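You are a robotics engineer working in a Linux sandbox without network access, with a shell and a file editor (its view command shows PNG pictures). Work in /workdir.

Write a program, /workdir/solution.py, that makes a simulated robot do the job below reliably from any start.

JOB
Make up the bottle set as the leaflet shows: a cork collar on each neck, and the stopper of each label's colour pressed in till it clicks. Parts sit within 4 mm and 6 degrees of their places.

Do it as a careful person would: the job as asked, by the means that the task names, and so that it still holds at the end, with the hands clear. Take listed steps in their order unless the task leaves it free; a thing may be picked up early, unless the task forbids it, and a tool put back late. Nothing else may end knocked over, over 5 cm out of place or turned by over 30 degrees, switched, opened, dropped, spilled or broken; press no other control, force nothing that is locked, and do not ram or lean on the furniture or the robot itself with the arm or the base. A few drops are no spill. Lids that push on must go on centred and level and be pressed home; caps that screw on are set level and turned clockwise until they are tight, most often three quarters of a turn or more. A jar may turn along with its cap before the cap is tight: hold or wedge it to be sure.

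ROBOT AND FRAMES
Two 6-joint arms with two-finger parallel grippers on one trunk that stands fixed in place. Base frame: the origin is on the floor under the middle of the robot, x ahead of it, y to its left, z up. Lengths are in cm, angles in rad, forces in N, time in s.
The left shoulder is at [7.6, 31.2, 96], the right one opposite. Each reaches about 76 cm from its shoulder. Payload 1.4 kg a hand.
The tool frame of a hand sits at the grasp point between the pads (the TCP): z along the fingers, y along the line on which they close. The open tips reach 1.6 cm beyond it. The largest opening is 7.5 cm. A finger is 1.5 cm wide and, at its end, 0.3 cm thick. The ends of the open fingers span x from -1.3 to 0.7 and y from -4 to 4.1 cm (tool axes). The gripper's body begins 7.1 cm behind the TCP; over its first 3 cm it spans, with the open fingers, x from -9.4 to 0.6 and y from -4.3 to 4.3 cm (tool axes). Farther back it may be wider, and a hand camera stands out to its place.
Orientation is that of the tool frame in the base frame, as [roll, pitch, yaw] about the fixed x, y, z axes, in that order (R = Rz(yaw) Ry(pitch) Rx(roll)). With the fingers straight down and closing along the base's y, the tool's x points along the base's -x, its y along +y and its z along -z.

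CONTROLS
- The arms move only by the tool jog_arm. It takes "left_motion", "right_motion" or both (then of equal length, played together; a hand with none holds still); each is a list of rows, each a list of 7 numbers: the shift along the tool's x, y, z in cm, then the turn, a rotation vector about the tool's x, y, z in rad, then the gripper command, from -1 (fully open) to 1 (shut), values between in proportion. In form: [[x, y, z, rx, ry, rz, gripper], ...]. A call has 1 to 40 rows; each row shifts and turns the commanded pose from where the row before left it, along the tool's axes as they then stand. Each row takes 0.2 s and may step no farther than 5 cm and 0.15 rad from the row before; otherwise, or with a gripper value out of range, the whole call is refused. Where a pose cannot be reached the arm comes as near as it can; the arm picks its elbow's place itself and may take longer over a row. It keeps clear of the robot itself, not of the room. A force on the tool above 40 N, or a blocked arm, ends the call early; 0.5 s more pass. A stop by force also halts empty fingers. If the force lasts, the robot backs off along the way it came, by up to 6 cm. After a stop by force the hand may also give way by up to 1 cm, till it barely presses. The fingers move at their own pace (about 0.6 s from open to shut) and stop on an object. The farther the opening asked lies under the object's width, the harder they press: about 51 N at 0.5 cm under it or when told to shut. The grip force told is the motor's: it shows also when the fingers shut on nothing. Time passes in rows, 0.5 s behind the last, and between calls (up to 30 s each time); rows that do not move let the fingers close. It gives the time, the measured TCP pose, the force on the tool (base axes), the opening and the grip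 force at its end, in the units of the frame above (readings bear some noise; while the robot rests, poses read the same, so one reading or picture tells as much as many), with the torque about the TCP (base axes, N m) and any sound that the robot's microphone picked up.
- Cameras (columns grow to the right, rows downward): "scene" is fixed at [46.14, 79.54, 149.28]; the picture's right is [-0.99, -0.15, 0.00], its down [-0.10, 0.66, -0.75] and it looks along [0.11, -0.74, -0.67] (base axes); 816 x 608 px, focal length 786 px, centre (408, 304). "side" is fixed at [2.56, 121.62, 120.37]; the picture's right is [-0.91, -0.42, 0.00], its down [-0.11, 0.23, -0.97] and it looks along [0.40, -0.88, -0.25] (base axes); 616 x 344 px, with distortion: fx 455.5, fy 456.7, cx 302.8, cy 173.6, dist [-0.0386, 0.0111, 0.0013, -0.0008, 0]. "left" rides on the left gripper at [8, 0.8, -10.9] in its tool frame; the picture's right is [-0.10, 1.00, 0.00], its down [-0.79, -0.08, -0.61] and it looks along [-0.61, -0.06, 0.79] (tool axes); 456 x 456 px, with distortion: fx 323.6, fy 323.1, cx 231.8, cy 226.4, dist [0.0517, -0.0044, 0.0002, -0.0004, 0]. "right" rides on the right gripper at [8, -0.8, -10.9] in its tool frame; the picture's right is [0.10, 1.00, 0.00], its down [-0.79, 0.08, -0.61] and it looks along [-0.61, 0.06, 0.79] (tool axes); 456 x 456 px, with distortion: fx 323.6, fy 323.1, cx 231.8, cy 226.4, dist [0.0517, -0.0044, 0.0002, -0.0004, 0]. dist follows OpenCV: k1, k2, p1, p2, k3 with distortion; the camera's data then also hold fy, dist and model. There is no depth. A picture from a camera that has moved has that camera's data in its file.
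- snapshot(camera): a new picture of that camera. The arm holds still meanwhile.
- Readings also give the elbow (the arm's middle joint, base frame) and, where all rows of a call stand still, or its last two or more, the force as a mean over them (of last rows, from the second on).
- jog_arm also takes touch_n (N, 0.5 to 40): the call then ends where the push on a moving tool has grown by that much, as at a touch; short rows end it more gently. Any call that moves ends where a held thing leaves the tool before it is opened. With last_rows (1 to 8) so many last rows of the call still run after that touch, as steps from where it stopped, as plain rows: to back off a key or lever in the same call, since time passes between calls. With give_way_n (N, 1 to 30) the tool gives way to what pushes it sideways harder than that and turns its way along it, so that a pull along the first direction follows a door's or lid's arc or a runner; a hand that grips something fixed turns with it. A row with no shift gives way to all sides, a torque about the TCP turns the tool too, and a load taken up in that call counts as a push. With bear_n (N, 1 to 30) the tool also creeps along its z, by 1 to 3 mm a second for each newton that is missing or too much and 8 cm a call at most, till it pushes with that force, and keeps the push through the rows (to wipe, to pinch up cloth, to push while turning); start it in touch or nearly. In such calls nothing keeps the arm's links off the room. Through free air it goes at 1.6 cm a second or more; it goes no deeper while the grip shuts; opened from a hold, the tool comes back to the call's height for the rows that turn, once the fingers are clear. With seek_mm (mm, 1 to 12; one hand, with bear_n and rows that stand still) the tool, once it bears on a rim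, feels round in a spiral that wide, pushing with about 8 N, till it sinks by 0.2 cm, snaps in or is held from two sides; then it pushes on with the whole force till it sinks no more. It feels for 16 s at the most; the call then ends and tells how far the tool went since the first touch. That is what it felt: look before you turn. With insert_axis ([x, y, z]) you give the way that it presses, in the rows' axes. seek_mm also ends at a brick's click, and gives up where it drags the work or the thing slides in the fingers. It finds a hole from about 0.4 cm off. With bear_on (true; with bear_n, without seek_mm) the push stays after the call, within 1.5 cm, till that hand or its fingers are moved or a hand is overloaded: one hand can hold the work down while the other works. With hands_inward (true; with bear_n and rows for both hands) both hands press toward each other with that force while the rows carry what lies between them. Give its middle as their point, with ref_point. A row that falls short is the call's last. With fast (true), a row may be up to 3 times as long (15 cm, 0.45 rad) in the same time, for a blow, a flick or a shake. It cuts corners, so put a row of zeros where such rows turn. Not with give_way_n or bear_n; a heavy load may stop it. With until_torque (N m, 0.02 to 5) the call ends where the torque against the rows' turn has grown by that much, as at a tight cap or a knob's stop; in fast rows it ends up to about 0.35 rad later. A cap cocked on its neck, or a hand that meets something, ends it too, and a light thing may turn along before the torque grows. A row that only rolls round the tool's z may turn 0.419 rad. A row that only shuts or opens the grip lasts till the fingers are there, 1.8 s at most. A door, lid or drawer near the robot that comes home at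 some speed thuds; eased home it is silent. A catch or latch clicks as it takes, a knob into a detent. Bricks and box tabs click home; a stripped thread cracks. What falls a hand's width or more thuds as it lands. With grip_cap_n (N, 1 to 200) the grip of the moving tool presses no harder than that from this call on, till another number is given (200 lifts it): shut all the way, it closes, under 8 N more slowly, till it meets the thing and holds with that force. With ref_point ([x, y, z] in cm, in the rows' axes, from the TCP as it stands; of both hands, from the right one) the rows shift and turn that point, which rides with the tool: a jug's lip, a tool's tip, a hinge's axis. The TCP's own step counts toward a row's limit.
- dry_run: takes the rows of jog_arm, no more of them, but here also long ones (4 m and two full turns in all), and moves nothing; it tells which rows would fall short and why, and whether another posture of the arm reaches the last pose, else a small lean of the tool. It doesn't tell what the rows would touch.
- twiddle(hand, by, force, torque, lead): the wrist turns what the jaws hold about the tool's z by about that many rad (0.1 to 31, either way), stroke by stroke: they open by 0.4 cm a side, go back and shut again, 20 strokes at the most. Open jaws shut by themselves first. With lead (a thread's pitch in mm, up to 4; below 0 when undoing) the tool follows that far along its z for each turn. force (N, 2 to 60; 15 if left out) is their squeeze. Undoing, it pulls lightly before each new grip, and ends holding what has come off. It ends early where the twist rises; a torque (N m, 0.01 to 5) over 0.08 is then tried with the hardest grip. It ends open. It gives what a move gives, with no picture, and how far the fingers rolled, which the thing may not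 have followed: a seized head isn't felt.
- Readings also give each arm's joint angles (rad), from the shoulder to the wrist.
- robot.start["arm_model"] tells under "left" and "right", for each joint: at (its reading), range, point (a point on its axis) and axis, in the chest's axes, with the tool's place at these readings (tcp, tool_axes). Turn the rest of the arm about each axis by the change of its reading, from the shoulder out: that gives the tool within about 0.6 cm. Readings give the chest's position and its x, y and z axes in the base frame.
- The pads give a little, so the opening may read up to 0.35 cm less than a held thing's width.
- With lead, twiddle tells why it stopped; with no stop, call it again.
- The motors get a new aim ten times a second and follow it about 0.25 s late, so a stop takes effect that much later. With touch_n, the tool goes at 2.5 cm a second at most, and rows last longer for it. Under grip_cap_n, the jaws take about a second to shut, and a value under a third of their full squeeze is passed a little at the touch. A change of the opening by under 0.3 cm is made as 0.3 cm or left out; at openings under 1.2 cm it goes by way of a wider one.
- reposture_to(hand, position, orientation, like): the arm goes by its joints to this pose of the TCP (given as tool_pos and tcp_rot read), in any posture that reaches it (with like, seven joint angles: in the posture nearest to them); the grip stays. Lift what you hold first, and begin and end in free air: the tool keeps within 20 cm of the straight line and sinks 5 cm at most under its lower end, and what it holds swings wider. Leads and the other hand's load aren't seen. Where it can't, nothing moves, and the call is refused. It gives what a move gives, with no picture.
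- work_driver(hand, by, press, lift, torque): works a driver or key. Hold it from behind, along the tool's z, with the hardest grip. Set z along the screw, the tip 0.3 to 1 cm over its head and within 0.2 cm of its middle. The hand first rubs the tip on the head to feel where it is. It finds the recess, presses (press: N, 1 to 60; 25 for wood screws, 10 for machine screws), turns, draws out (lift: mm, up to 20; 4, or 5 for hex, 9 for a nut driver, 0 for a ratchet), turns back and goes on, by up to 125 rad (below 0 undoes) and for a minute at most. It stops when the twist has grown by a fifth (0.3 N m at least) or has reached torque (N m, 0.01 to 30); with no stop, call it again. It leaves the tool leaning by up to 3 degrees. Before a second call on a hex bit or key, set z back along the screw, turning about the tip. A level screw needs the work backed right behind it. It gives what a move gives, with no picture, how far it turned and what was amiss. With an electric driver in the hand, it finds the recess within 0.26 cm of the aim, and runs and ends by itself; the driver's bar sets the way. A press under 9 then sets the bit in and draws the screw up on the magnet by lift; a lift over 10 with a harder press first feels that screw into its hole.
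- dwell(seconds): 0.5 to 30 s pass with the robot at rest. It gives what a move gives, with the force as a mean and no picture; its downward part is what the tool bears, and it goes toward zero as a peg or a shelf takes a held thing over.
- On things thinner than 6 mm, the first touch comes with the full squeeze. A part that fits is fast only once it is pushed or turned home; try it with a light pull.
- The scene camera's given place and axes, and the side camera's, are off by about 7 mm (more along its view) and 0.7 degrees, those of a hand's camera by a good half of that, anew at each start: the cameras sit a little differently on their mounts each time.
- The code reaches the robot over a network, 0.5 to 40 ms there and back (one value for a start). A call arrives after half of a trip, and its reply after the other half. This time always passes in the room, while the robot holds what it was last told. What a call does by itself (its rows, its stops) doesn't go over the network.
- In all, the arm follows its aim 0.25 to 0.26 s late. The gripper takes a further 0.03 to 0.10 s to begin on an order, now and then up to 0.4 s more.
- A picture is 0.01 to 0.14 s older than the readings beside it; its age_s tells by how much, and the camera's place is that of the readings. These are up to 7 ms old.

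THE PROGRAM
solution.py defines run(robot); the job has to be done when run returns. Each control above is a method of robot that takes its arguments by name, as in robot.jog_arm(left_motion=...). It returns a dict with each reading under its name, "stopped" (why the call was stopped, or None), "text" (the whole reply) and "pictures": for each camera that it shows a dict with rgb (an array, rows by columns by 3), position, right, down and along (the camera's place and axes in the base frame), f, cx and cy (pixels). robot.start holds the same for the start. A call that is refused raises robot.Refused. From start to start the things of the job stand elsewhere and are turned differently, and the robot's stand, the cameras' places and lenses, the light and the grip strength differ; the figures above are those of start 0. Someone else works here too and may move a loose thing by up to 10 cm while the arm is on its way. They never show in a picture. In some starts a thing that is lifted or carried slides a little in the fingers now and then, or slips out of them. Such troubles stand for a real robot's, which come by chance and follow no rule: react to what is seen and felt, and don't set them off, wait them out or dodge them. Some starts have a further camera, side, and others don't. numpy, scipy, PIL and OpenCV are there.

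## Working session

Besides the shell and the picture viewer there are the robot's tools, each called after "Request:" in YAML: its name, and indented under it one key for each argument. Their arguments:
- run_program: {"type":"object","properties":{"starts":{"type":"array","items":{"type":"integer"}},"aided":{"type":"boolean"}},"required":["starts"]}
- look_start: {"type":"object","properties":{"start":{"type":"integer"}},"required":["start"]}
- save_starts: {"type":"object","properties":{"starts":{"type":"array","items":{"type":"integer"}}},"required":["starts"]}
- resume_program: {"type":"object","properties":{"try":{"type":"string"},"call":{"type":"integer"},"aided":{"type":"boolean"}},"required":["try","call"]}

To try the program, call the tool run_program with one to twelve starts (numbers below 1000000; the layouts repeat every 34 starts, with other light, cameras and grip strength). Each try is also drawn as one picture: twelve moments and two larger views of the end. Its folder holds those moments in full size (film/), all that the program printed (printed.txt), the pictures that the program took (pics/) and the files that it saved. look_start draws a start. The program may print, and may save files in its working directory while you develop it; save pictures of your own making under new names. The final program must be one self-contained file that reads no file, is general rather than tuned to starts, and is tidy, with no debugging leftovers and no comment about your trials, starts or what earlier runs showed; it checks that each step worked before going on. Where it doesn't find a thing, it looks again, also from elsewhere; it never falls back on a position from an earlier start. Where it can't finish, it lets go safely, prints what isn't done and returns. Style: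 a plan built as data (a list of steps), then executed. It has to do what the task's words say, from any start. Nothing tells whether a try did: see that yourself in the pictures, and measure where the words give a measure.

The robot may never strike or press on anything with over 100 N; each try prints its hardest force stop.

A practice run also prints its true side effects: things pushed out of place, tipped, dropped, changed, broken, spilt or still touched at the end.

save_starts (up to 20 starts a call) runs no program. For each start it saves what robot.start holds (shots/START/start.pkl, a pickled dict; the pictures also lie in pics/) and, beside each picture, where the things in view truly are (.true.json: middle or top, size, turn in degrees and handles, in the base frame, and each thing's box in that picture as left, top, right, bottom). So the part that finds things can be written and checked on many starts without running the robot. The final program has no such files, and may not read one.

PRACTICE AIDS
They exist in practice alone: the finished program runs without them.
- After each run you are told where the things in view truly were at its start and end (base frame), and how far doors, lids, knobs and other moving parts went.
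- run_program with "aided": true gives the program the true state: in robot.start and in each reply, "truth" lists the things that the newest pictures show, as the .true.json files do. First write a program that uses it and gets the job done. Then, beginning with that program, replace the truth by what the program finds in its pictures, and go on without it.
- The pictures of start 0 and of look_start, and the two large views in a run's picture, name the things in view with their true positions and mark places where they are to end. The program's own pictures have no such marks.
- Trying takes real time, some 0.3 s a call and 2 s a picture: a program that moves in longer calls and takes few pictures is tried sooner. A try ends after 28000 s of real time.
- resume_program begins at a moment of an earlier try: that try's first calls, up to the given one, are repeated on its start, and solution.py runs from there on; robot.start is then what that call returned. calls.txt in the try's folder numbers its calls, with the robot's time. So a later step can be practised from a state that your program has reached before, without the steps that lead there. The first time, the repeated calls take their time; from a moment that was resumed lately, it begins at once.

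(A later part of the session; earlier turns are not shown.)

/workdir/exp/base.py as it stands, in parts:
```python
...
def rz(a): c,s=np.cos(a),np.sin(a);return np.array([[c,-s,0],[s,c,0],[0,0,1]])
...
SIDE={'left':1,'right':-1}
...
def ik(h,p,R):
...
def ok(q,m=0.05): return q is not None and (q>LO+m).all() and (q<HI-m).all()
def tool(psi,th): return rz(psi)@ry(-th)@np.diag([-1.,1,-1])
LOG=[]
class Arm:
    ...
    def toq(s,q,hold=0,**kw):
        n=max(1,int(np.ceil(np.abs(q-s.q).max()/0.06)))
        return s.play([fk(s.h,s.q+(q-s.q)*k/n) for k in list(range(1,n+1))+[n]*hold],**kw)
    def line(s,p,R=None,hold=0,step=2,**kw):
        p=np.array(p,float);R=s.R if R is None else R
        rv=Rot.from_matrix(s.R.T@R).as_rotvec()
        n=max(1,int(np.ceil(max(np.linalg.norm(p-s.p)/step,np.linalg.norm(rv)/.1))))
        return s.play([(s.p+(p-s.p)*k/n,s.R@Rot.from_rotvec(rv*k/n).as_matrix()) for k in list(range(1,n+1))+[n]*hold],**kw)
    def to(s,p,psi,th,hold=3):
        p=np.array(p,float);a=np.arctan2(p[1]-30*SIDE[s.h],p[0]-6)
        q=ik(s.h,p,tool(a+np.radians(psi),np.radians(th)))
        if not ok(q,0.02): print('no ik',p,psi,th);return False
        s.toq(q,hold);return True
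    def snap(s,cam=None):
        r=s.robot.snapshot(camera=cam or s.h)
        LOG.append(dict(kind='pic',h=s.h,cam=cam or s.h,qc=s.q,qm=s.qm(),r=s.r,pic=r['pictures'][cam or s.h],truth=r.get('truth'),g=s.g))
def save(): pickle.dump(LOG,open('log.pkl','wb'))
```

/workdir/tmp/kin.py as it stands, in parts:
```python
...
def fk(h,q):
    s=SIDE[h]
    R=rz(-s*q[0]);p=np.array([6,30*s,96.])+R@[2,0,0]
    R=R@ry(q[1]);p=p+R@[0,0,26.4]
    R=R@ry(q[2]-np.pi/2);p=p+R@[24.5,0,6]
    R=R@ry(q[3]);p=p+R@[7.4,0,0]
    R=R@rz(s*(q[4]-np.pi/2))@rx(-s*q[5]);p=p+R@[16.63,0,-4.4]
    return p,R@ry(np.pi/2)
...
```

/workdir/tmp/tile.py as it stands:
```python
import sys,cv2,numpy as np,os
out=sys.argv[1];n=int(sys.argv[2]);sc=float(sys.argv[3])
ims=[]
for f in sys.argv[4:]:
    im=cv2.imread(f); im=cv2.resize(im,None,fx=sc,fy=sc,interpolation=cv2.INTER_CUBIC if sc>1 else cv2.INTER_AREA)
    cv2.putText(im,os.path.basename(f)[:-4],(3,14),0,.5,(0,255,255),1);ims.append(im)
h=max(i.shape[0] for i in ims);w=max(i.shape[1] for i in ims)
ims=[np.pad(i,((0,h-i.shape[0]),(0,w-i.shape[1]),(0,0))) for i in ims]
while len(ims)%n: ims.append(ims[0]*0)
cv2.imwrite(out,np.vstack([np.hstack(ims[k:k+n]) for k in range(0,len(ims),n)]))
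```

```bash
cd /workdir; ls -l --time-style=full-iso runs/004*/log.pkl; python3 - <<'E'
import pickle,numpy as np
np.set_printoptions(precision=1,suppress=True,linewidth=190)
for st in (1,2):
  L=pickle.load(open(f'runs/004_start{st}/log.pkl','rb'))
  for h in('left','right'):
    for j in range(6):
        E=[e for e in L if e.get('j')==j and e['h']==h]
        q0=E[-1]['qc'][j]
        if st==1 and h=='left':print('cmd',np.array([e['qc'][j]-q0 for e in E])*1000)
        print(st,h[0],j,np.array([e['qm'][j]-e['qc'][j] for e in E])*1000)
E
```

```text
-rw-r--r-- 1 agent agent 361633 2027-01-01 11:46:33.567403029 +0000 runs/004_start1/log.pkl
-rw-r--r-- 1 agent agent 361537 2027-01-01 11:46:33.404635367 +0000 runs/004_start2/log.pkl
cmd [  4.   8.  12.  16.  12.   8.   4.   0.  -4.  -8. -12. -16.  -8.   0.]
1 l 0 [-7.7 -5.4 -7.3 -8.1 -4.1 -1.1 -0.3  3.2  3.7  5.2  3.6  3.5 -1.7 -7.1]
cmd [  4.   8.  12.  16.  12.   8.   4.   0.  -4.  -8. -12. -16.  -8.   0.]
1 l 1 [-12.3 -17.  -15.3 -17.7 -13.4  -9.8  -5.4  -1.3   2.7   6.6   8.8  13.3   5.2  -2.3]
cmd [  5.  10.  15.  20.  15.  10.   5.   0.  -5. -10. -15. -20. -10.   0.]
1 l 2 [ -1.7  -5.8 -12.7  -5.4  -1.3   3.5   6.7  12.   15.2  19.7  22.8  21.1  13.4   1.5]
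cmd [ 12.5  25.   37.5  50.   37.5  25.   12.5   0.  -12.5 -25.  -37.5 -50.  -25.    0. ]
1 l 3 [ -8.2 -15.7 -14.9 -23.   -8.4   4.2  17.2  22.7  17.6  22.8  16.1  20.   -5.6 -17.8]
cmd [ 12.5  25.   37.5  50.   37.5  25.   12.5   0.  -12.5 -25.  -37.5 -50.  -25.    0. ]
1 l 4 [-11.8  -9.9 -17.6 -11.8   0.5   8.   11.7  10.1  18.   12.   10.3   9.2 -13.7 -15. ]
cmd [ 12.5  25.   37.5  50.   37.5  25.   12.5   0.  -12.5 -25.  -37.5 -50.  -25.    0. ]
1 l 5 [-12.  -16.3 -11.8 -11.5   0.6  13.1   7.5  11.   10.7  11.6  12.3   7.5 -10.2 -10.3]
1 r 0 [-11.3 -12.  -11.9  -9.9  -6.4  -2.7  -1.7   1.8   4.3   6.7   4.5   5.4  -1.1  -4.7]
1 r 1 [-21.1 -24.7 -15.9 -19.3 -14.9 -11.5  -7.   -3.5   0.8   3.4   7.8  12.1   4.1  -3.6]
1 r 2 [ 2.3 -2.8 -4.1 -5.9 -0.7  4.4  8.5 12.8 12.6 19.7 18.8 24.2 14.6  4.7]
1 r 3 [-11.1 -20.4 -15.4 -11.    2.3  15.2  20.8  16.2  16.9  29.2  26.7  14.8 -10.2  -9.4]
1 r 4 [-15.7 -10.2 -13.  -15.1  -1.9   9.   11.1  11.9  10.8   9.1  14.   12.  -10.4 -13.6]
1 r 5 [ -6.7 -11.7  -8.2 -12.    0.6  10.4  15.9  12.7  12.2  11.   17.5  16.4  -7.7 -10.8]
2 l 0 [-0.3 -2.1 -4.3 -7.8 -2.4 -0.1  1.2  4.2  5.5  9.   8.4  8.7  0.6 -2.5]
2 l 1 [ 6.7  3.  -1.2 -4.9 -1.   3.2  7.4 10.7 13.7 19.3 23.3 26.3 18.7 10.7]
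2 l 2 [ -2.9  -7.  -11.5  -9.9  -8.3  -3.6   2.9   7.6  10.   16.3  10.1  14.1   7.4  -5.2]
2 l 3 [ -2.1 -11.2 -13.5  -9.1   3.3  16.3  24.2  21.1  25.4  25.   24.5  23.9  -4.5 -14.8]
2 l 4 [ -7.4 -10.6 -13.5 -17.6  -1.3   7.4  11.3  15.1  15.   13.8  14.7  16.8  -7.6 -14.1]
2 l 5 [ -6.8 -16.5 -13.8 -10.6   0.   10.5  14.   12.6  13.4  13.4  11.1  12.7 -13.2 -14.5]
2 r 0 [ 3.   1.8 -0.6 -3.1  0.1  2.   3.   6.2  4.4  5.2  7.6  6.8  0.8 -4.5]
2 r 1 [-17.6 -22.1 -21.7 -20.7 -16.7 -12.4  -8.   -5.7  -1.2   3.    7.1  10.6   3.3  -4.6]
2 r 2 [  0.8  -4.3  -8.  -11.   -7.5  -3.1   4.9   8.7  12.4  16.3  20.5  10.8   1.5  -7.8]
2 r 3 [ -3.3 -16.6 -22.5 -18.5  -6.8   5.6  18.6  23.7  22.3  20.1  27.7  23.9  -2.6 -22. ]
2 r 4 [-15.6 -18.4 -19.  -16.8  -4.1   6.2  14.   14.5  16.8  13.1  15.9  13.5  -8.6 -16.9]
2 r 5 [ -7.7 -13.7 -12.  -10.3   0.5   8.8  10.3  16.2  12.6  10.2   9.9  10.6 -12.7 -11.5]
```

```bash
cd /workdir; cat exp/base.py - > solution.py <<'E'
def run(robot):
    L=Arm(robot,'left');Rr=Arm(robot,'right')
    c=robot.start['pictures']['scene']
    for P,psi,th,roll in (([47,45,104],0,30,0),([47,45,104],0,90,-48),([47,45,104],0,90,42),([47,45,104],0,90,-100),([47,45,104],0,90,90)):
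        q=ik('left',np.array(P,float),tool(np.radians(psi),np.radians(th))@rz(np.radians(roll)))
        print(q,ok(q))
        if ok(q):
            L.toq(q,3);L.snap('scene');L.snap('side')
    L.to([35,35,100],0,0)
    for P,psi,th in (([47,-20,79],0,0),([46,-19,79],0,30),([47,-18,80],0,45),([39,-14,81],0,0),([38,-14,81],0,40),([52,-28,78],0,40),([63,-25,80],0,45)):
        Rr.line(Rr.p*[1,1,0]+[0,0,88]);Rr.to([P[0],P[1],88],psi,th);Rr.line(P,hold=3);Rr.snap()
    Rr.line(Rr.p*[1,1,0]+[0,0,92]);Rr.to([35,-35,95],0,0)
    for P,psi,th in (([44,25,91],0,0),([45,18,91],0,0),([44,26,90],0,30),([45,18,90],0,30),([54,17,92],0,25),([56,39,88],0,40),([54,38,83],0,45)):
        L.line(L.p*[1,1,0]+[0,0,96]);L.to([P[0],P[1],96],psi,th);L.line(P,hold=3);L.snap()
    save()
E
```

```text
(no output)
```

Request:
run_program:
  starts: [0]
  aided: true

```text
start 0: the program ran to its end; ended at 148 s after 76 calls; force stops 0; side effects: none; picture: runs/005_start0/film.png
truly, at the start (base frame, cm): bottle stand middle [56.3, 14.0, 75.5], turned -88.0 degrees; green trial bottle middle [66.7, 22.0, 79.6], turned 125.0 degrees; cork neck collar middle [55.6, -28.6, 74.6], turned 179.0 degrees; brown trial bottle middle [46.9, 16.1, 79.6], turned -170.0 degrees; cork neck collar middle [73.4, -11.8, 74.6], turned -84.0 degrees; blue trial bottle middle [61.5, 38.7, 79.6], turned -123.0 degrees; cork neck collar middle [49.2, -18.5, 74.6], turned 67.0 degrees; clear trial bottle middle [47.9, 25.0, 79.6], turned 96.0 degrees; cork neck collar middle [41.1, -24.0, 74.6], turned -106.0 degrees; red trial stopper middle [43.3, 8.3, 75.7], turned -38.0 degrees; black trial stopper middle [65.6, 12.9, 75.7], turned 120.0 degrees; white trial stopper middle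 [67.2, -25.4, 75.7], turned -17.0 degrees; yellow trial stopper middle [41.1, -13.4, 75.7], turned 167.0 degrees
truly, at the end (base frame, cm): bottle stand middle [56.3, 14.0, 75.5], turned -88.0 degrees; green trial bottle middle [66.7, 22.0, 79.6], turned 125.0 degrees; cork neck collar middle [55.6, -28.6, 74.6], turned 179.0 degrees; brown trial bottle middle [46.9, 16.1, 79.6], turned -170.0 degrees; cork neck collar middle [73.4, -11.8, 74.6], turned -84.0 degrees; blue trial bottle middle [61.5, 38.7, 79.6], turned -123.0 degrees; cork neck collar middle [49.2, -18.5, 74.6], turned 67.0 degrees; clear trial bottle middle [47.9, 25.0, 79.6], turned 96.0 degrees; cork neck collar middle [41.1, -24.0, 74.6], turned -106.0 degrees; red trial stopper middle [43.3, 8.3, 75.7], turned -38.0 degrees; black trial stopper middle [65.6, 12.9, 75.7], turned 120.0 degrees; white trial stopper middle [67.2, -25.4, 75.7], turned -17.0 degrees; yellow trial stopper middle [41.1, -13.4, 75.7], turned 167.0 degrees; leaflet middle [86.1, 19.4, 87.3], turned -97.0 degrees; stopper holder middle [55.0, -8.5, 75.2], turned -90.0 degrees
[-0.39   0.373  1.176  1.102  1.38  -0.342] True
[-0.643  0.042  2.427 -0.899  0.927  0.838] True
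[-0.459 -0.094  2.543 -0.878  1.111 -0.733] True
[-0.671  0.183  2.464 -1.077  0.9    1.745] True
[-0.41  -0.003  2.631 -1.058  1.161 -1.571] True
no ik [45. 18. 96.] 0 0
```

```bash
cd /workdir; cat > tmp/handview.py <<'E'
import sys;sys.path.insert(0,'tmp')
from kin import *
import cv2
L=[e for e in pickle.load(open('runs/005_start0/log.pkl','rb')) if e['kind']=='pic']
def proj(pic,P):
    d=(np.atleast_2d(P)-pic['position']);x=d@pic['right']/(d@pic['along']);y=d@pic['down']/(d@pic['along'])
    return np.c_[x*pic['f']+pic['cx'],y*pic['f']+pic['cy']]
ims=[]
for e,ax in zip([e for e in L if e['cam']=='scene'],(0,0,1,0,0)):
    p,R=fk('left',e['qm']);pic=e['pic']
    v=R.T@(pic['position']-p);print(v/np.linalg.norm(v))
    ax=0 if abs(v[1])>abs(v[0]) else 1
    S=22;zz,xx=np.meshgrid(np.arange(-30,4,1/S),np.arange(-13,15,1/S))
    T=np.zeros(zz.shape+(3,));T[...,2]=zz;T[...,ax]=xx
    if ax==1:T[...,0]=-2
    uv=proj(pic,T.reshape(-1,3)@R.T+p).reshape(zz.shape+(2,)).astype(np.float32)
    im=cv2.remap(pic['rgb'],uv[...,0],uv[...,1],cv2.INTER_CUBIC)
    im=(255*(im/255.)**.6).astype(np.uint8)
    for z in range(-30,4,2):
        for x in range(-12,15,2): cv2.circle(im,((z+30)*S,(x+13)*S),3 if x==0 or z==0 else 1,(255,0,0),-1)
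    ims.append(im)
cv2.imwrite('tmp/a.png',np.vstack([np.hstack(ims[1:3]),np.hstack(ims[3:5])])[...,::-1])
E
python3 tmp/handview.py; cd runs/005_start0/pics; python3 /workdir/tmp/tile.py /workdir/tmp/b.png 4 1.05 $(ls *right.png | tail -n +2) $(ls *left.png | tail -n +2)
```

```text
[-0.381  0.614 -0.691]
[-0.981 -0.192 -0.032]
[-0.189  0.982 -0.016]
[-0.456 -0.89  -0.025]
[ 0.6    0.8   -0.014]
```

View /workdir/tmp/a.png

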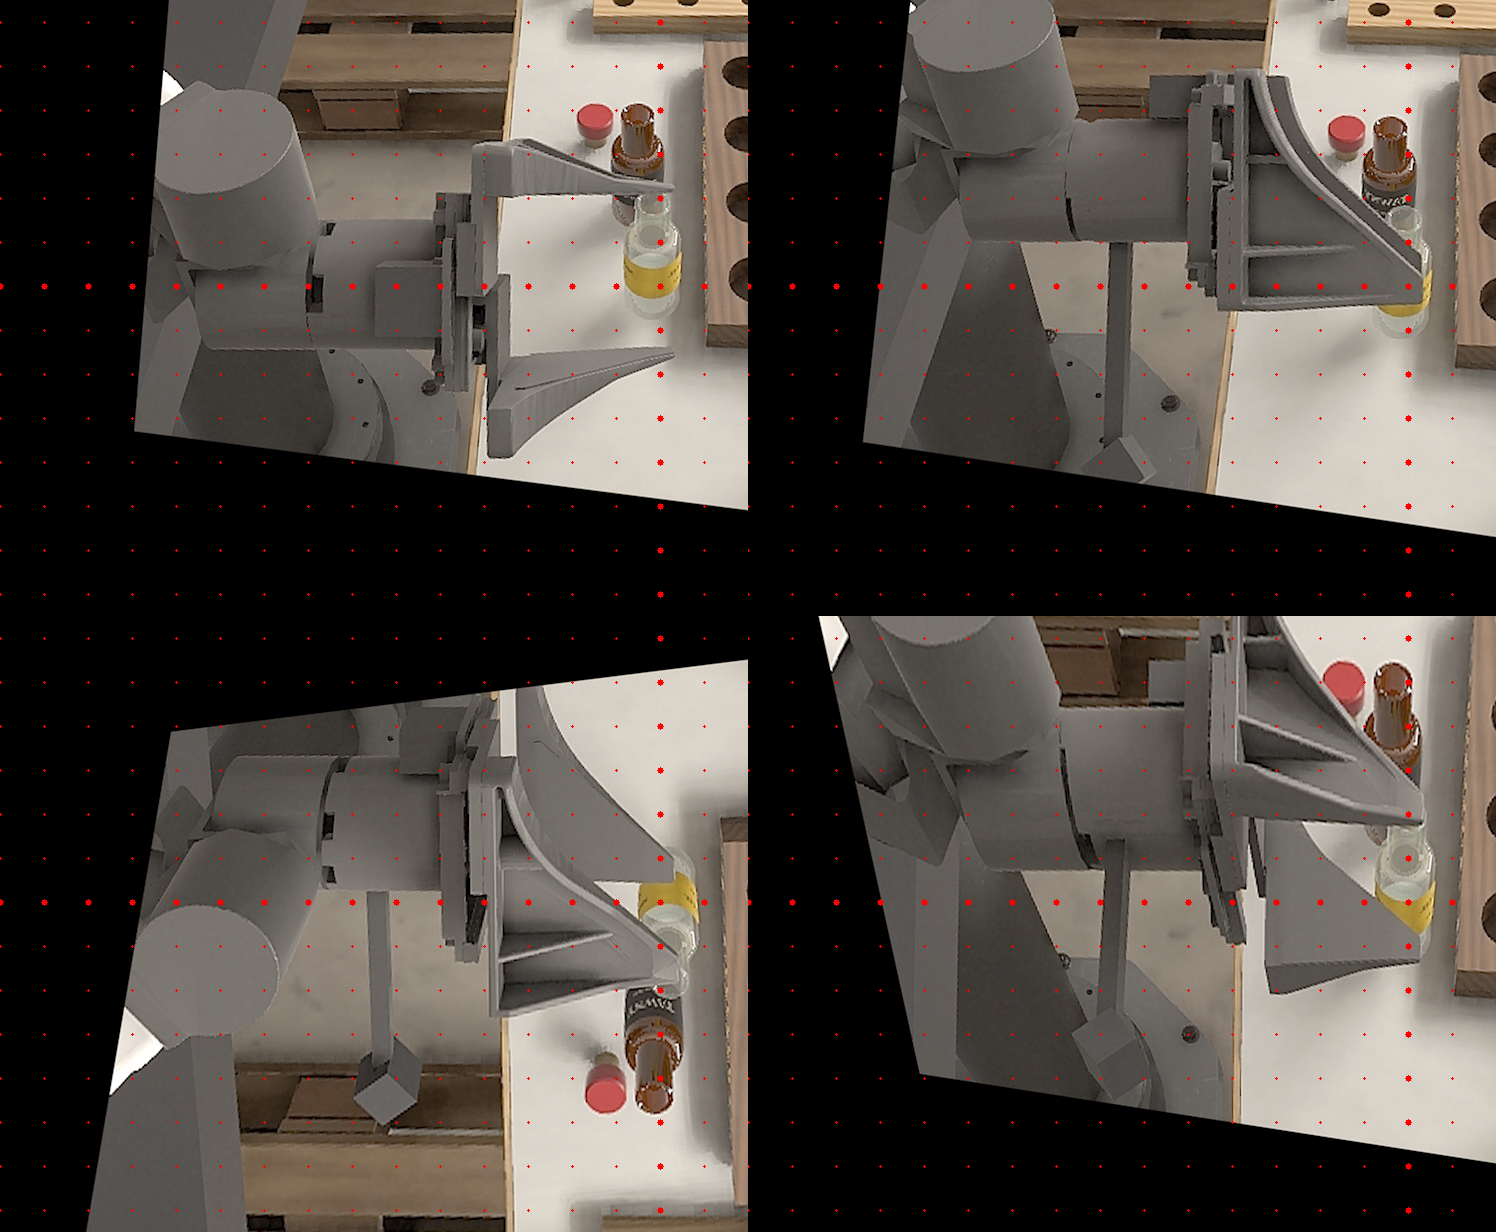

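View /workdir/tmp/b.png

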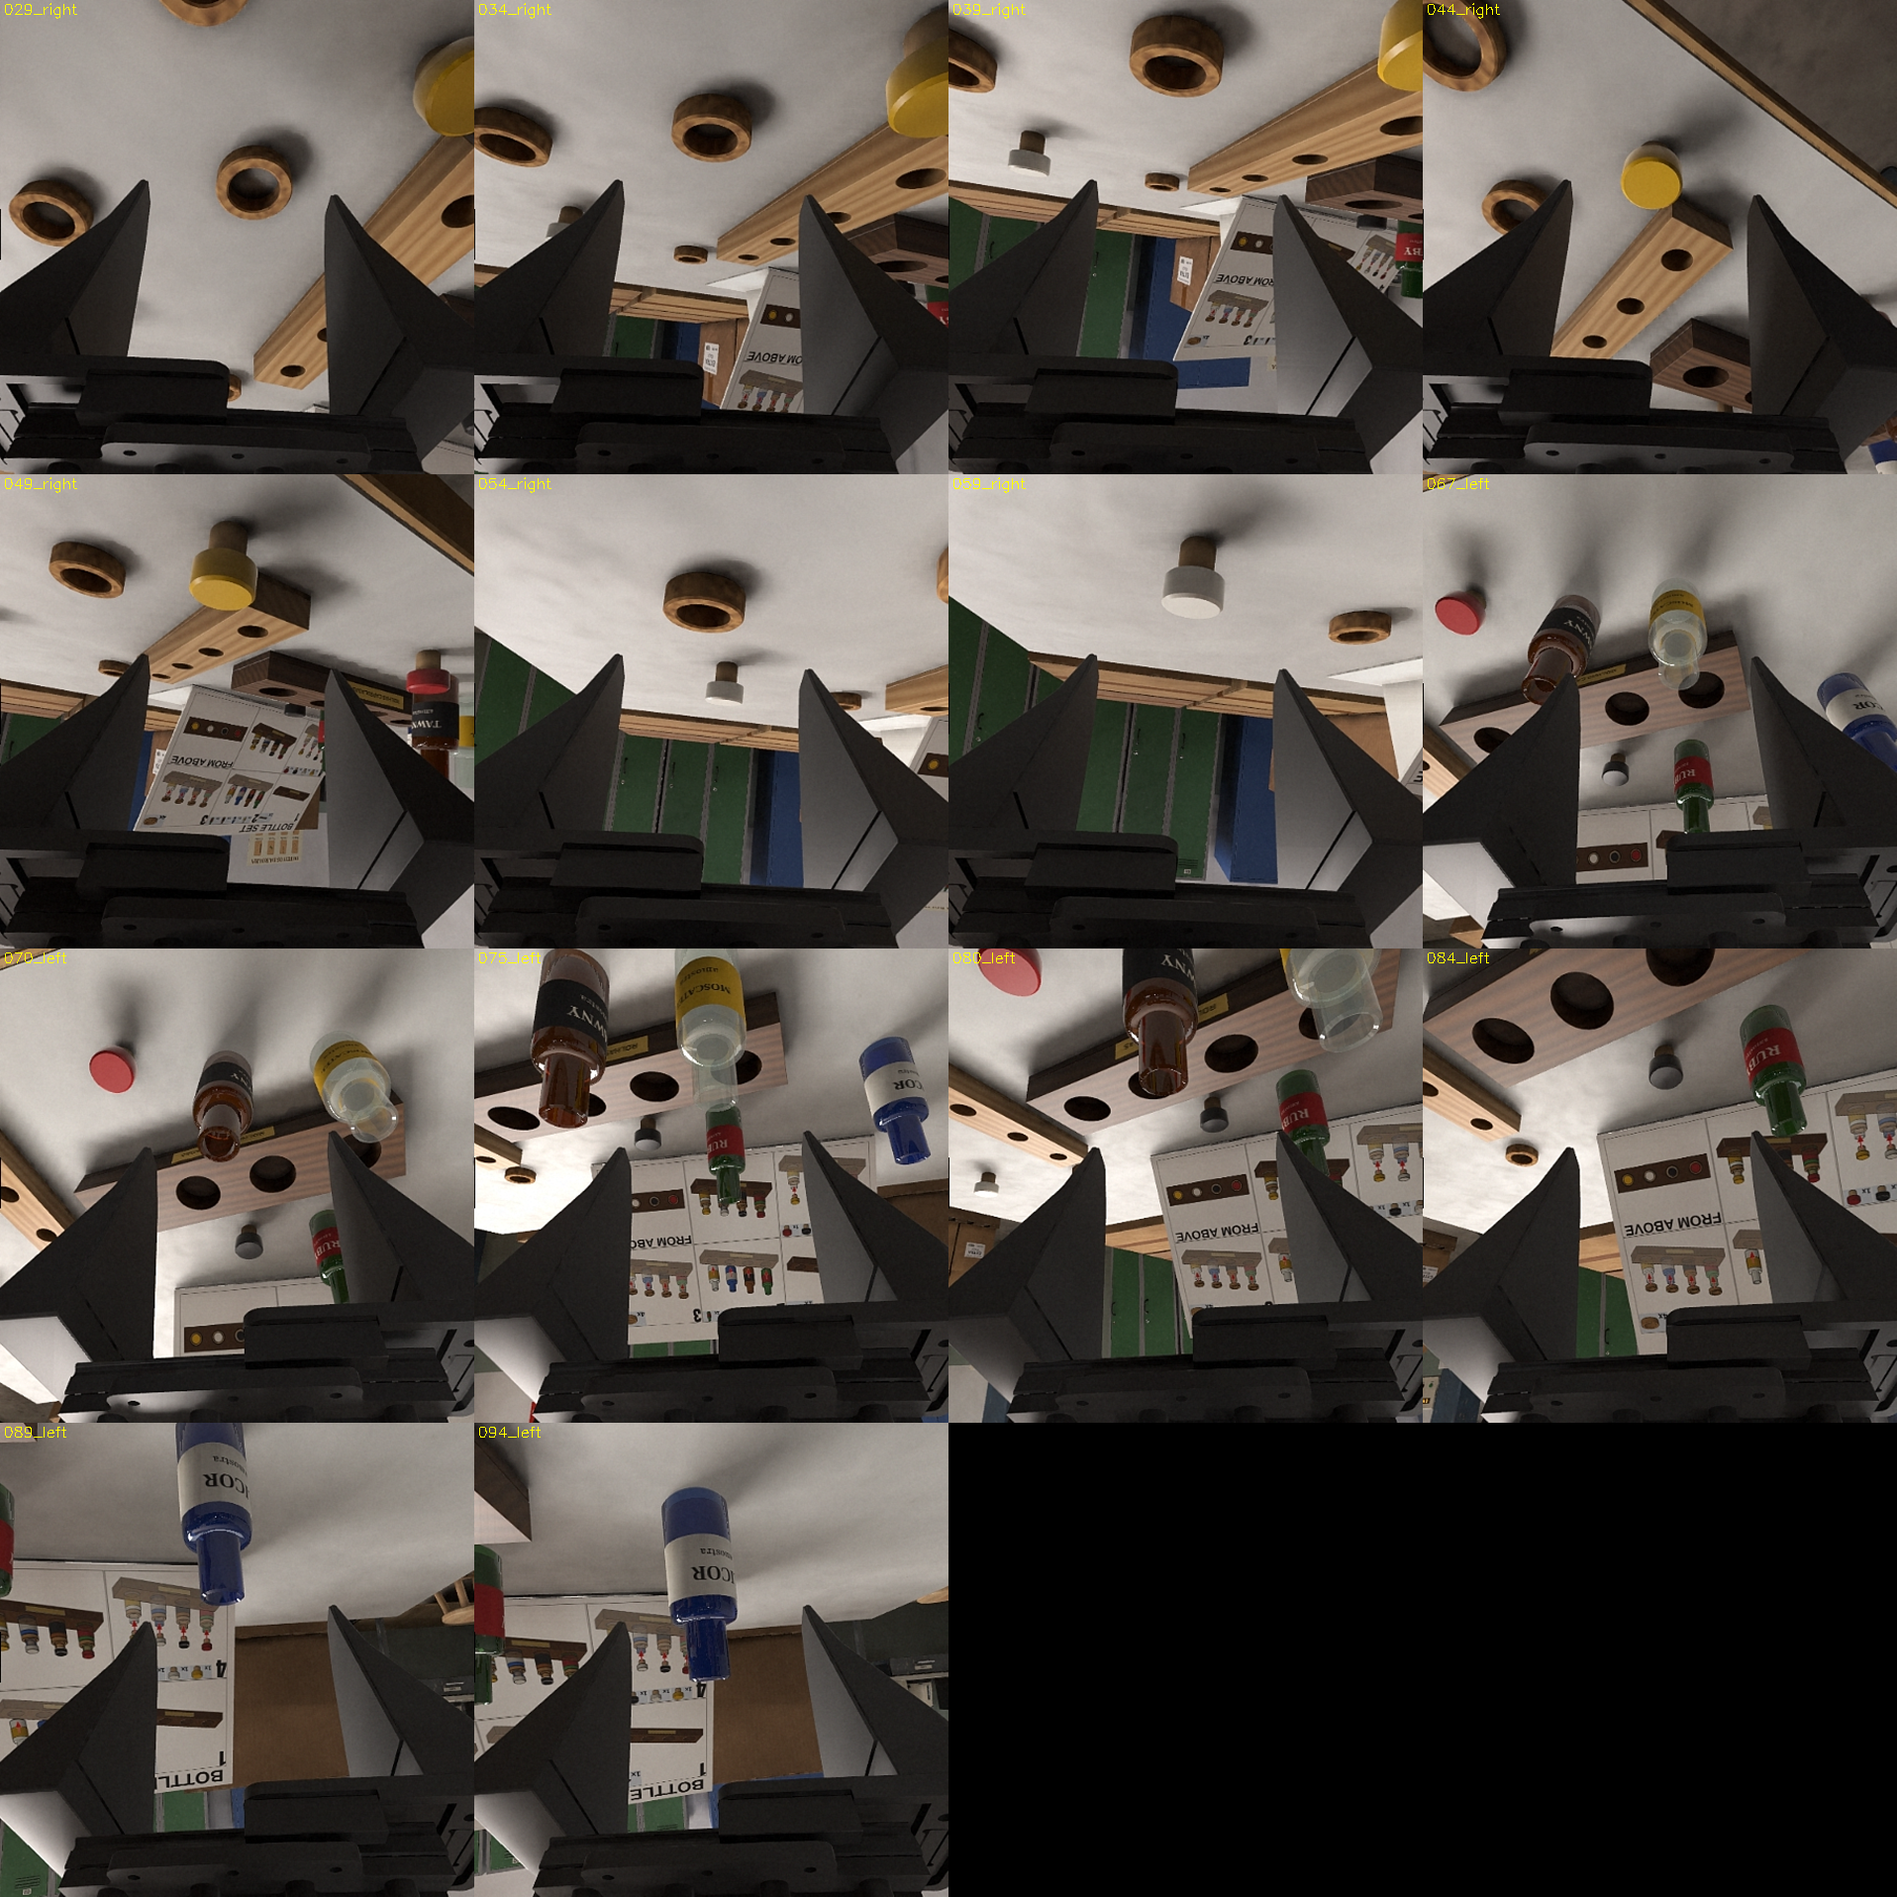

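```bash
cd /workdir; python3 - <<'E'
import cv2,numpy as np
d='runs/005_start0/pics/'
def c(f,x,y,w,h,s):
    im=cv2.imread(d+f+'.png')[y:y+h,x:x+w][::-1,::-1]
    im=(255*(im/255.)**.75).astype(np.uint8)
    return cv2.resize(im,None,fx=s,fy=s,interpolation=cv2.INTER_CUBIC)
a=np.hstack([c('094_left',165,55,100,200,4),c('075_left',170,0,100,200,4),c('080_left',150,0,100,200,4),c('049_right',170,0,100,200,4)])
b=np.hstack([c('029_right',195,125,100,100,4),c('039_right',170,5,100,100,4),c('084_left',105,0,100,100,4),c('059_right',185,50,100,100,4)])
cv2.imwrite('tmp/a.png',np.vstack([a,b]))
E
```

```text
(no output)
```

View /workdir/tmp/a.png

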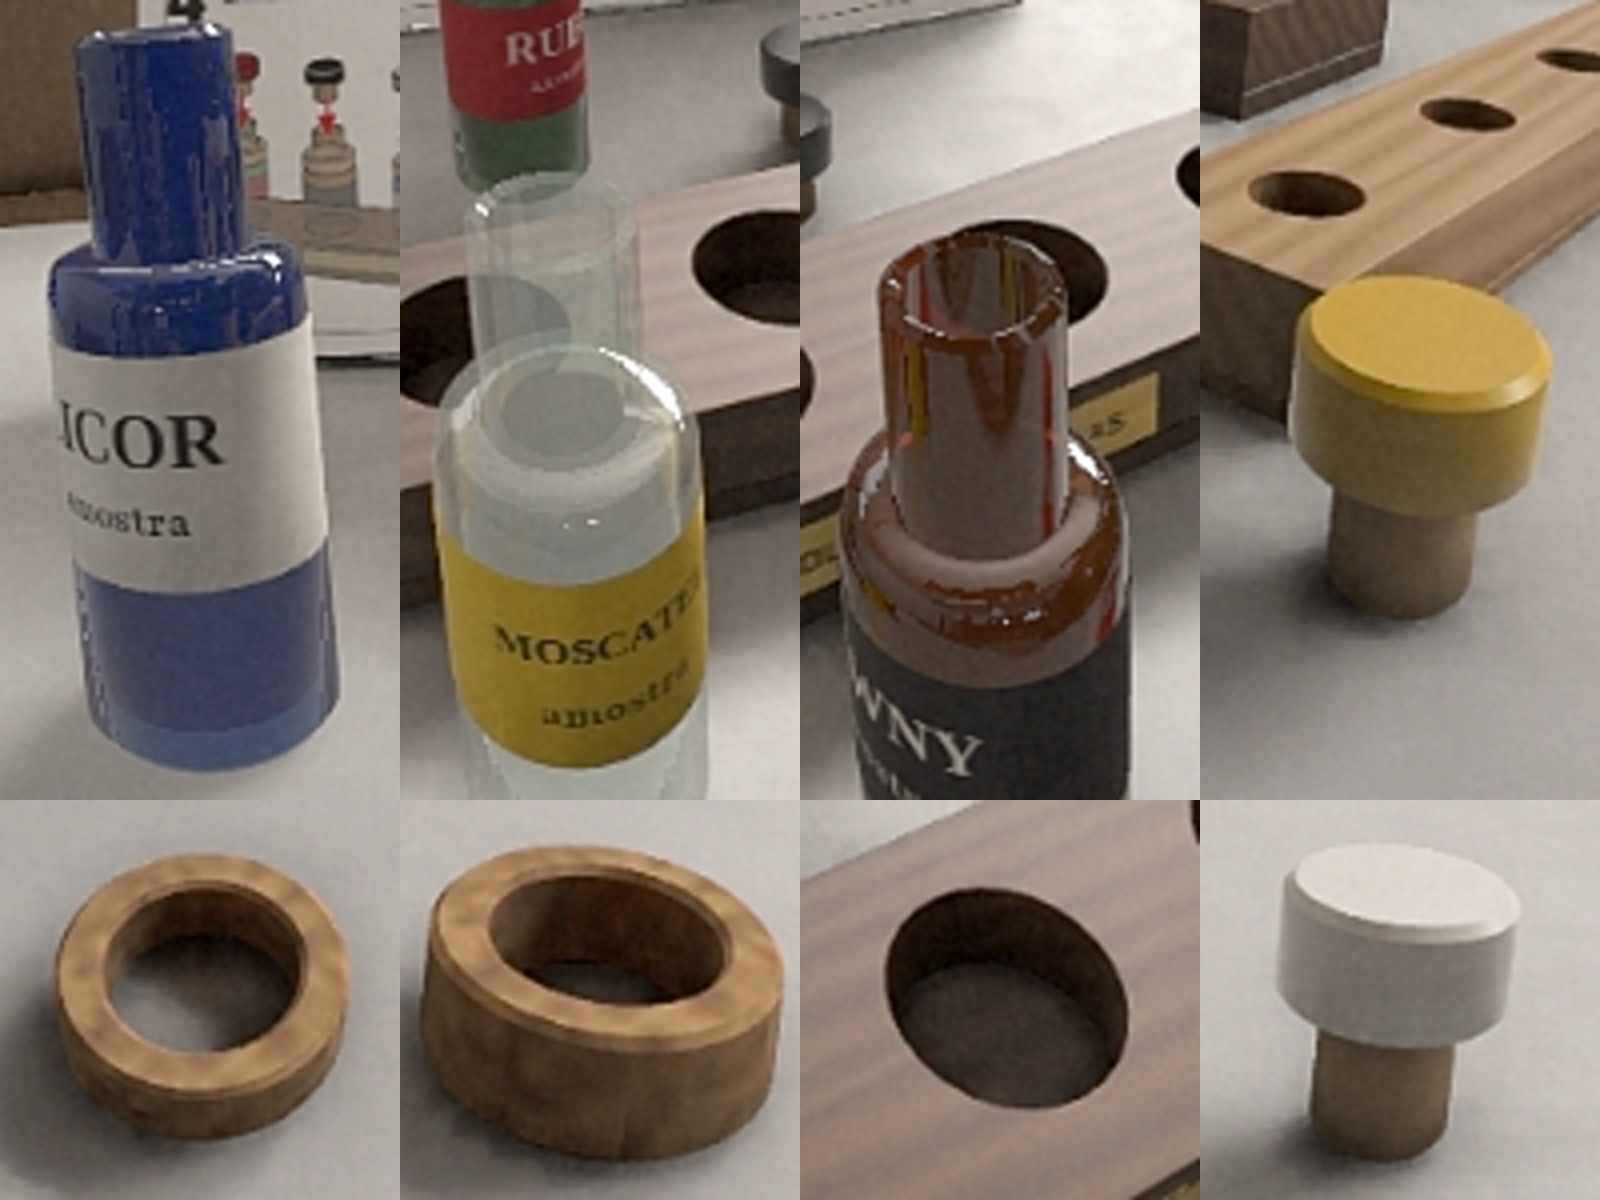

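```bash
cd /workdir; cat exp/base.py - > solution.py <<'E'
def run(robot):
    L=Arm(robot,'left');Rr=Arm(robot,'right')
    th=robot.start['truth']
    if isinstance(th,dict): print(th.keys())
    T={}
    def add(x):
        if isinstance(x,dict) and 'centre' in x: T[(x['name'],tuple(x['centre']))]=x
        elif isinstance(x,dict): [add(v) for v in x.values()]
        elif isinstance(x,list): [add(v) for v in x]
    add(th);T=list(T.values())
    rng=np.random.default_rng(int(abs(L.p[0])*1000))
    def polar(A,r,a,z): a=np.radians(a)*SIDE[A.h];return [6+r*np.cos(a),30*SIDE[A.h]+r*np.sin(a),z]
    for A in (L,Rr): A.to(polar(A,17,40,104),0,10)
    L.snap('scene')
    bottles=np.array([t['centre'][:2] for t in T if 'l bottle' in t['name']])
    st=[t for t in T if 'stand' in t['name']][0];a=np.radians(st['yaw'])
    holes=np.array(st['centre'][:2])+np.outer([-10.5,-3.5,3.5,10.5],[np.cos(a),np.sin(a)])
    for A in (L,Rr):
        for r,a,z,t in ((22,15,106,20),(22,-35,106,20),(20,-45,103,0),(20,10,103,0)):
            A.to(polar(A,r,a,z),0,t);A.snap()
        tg=[np.r_[h,77] for h in holes]*2+[np.array(t['centre']) for t in T if 'trial' in t['name'] or 'collar' in t['name']]
        n=0
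        for k in range(400):
            c=tg[rng.integers(len(tg))];base=np.array([6,30*SIDE[A.h]])
            d=c[:2]-base;psi=rng.uniform(-50,50);t=rng.uniform(-10,40)
            R=tool(np.arctan2(d[1],d[0])+np.radians(psi),np.radians(t))
            p=c+R@[rng.uniform(3,8),0,-rng.uniform(5,9)]+[0,0,2]
            if np.linalg.norm(bottles-p[:2],axis=1).min()<17 or np.linalg.norm(bottles-(p+R@[9,0,-12])[:2],axis=1).min()<8: p[2]=max(p[2],90.5)
            p[2]=max(p[2],82)
            if p[0]>st['centre'][0]+3 and p[1]>-25 or p[0]>62: continue
            q=ik(A.h,p,R);up=np.r_[p[:2],max(p[2],93)];q2=ik(A.h,up,R)
            if not(ok(q) and ok(q2)): continue
            A.toq(q2);A.line(p,hold=3);A.snap()
            if n<2:
                for sgn in (1,-1):
                    A.toq(q+sgn*np.array([.06,-.02,.02,.08,.08,.08]),1);A.toq(q,3);A.snap()
            A.line(up);n+=1
            if n>=8: break
        A.to(polar(A,17,40,104),0,10)
    LOG.append(dict(kind='truth',T=T))
    save()
E
```

```text
(no output)
```

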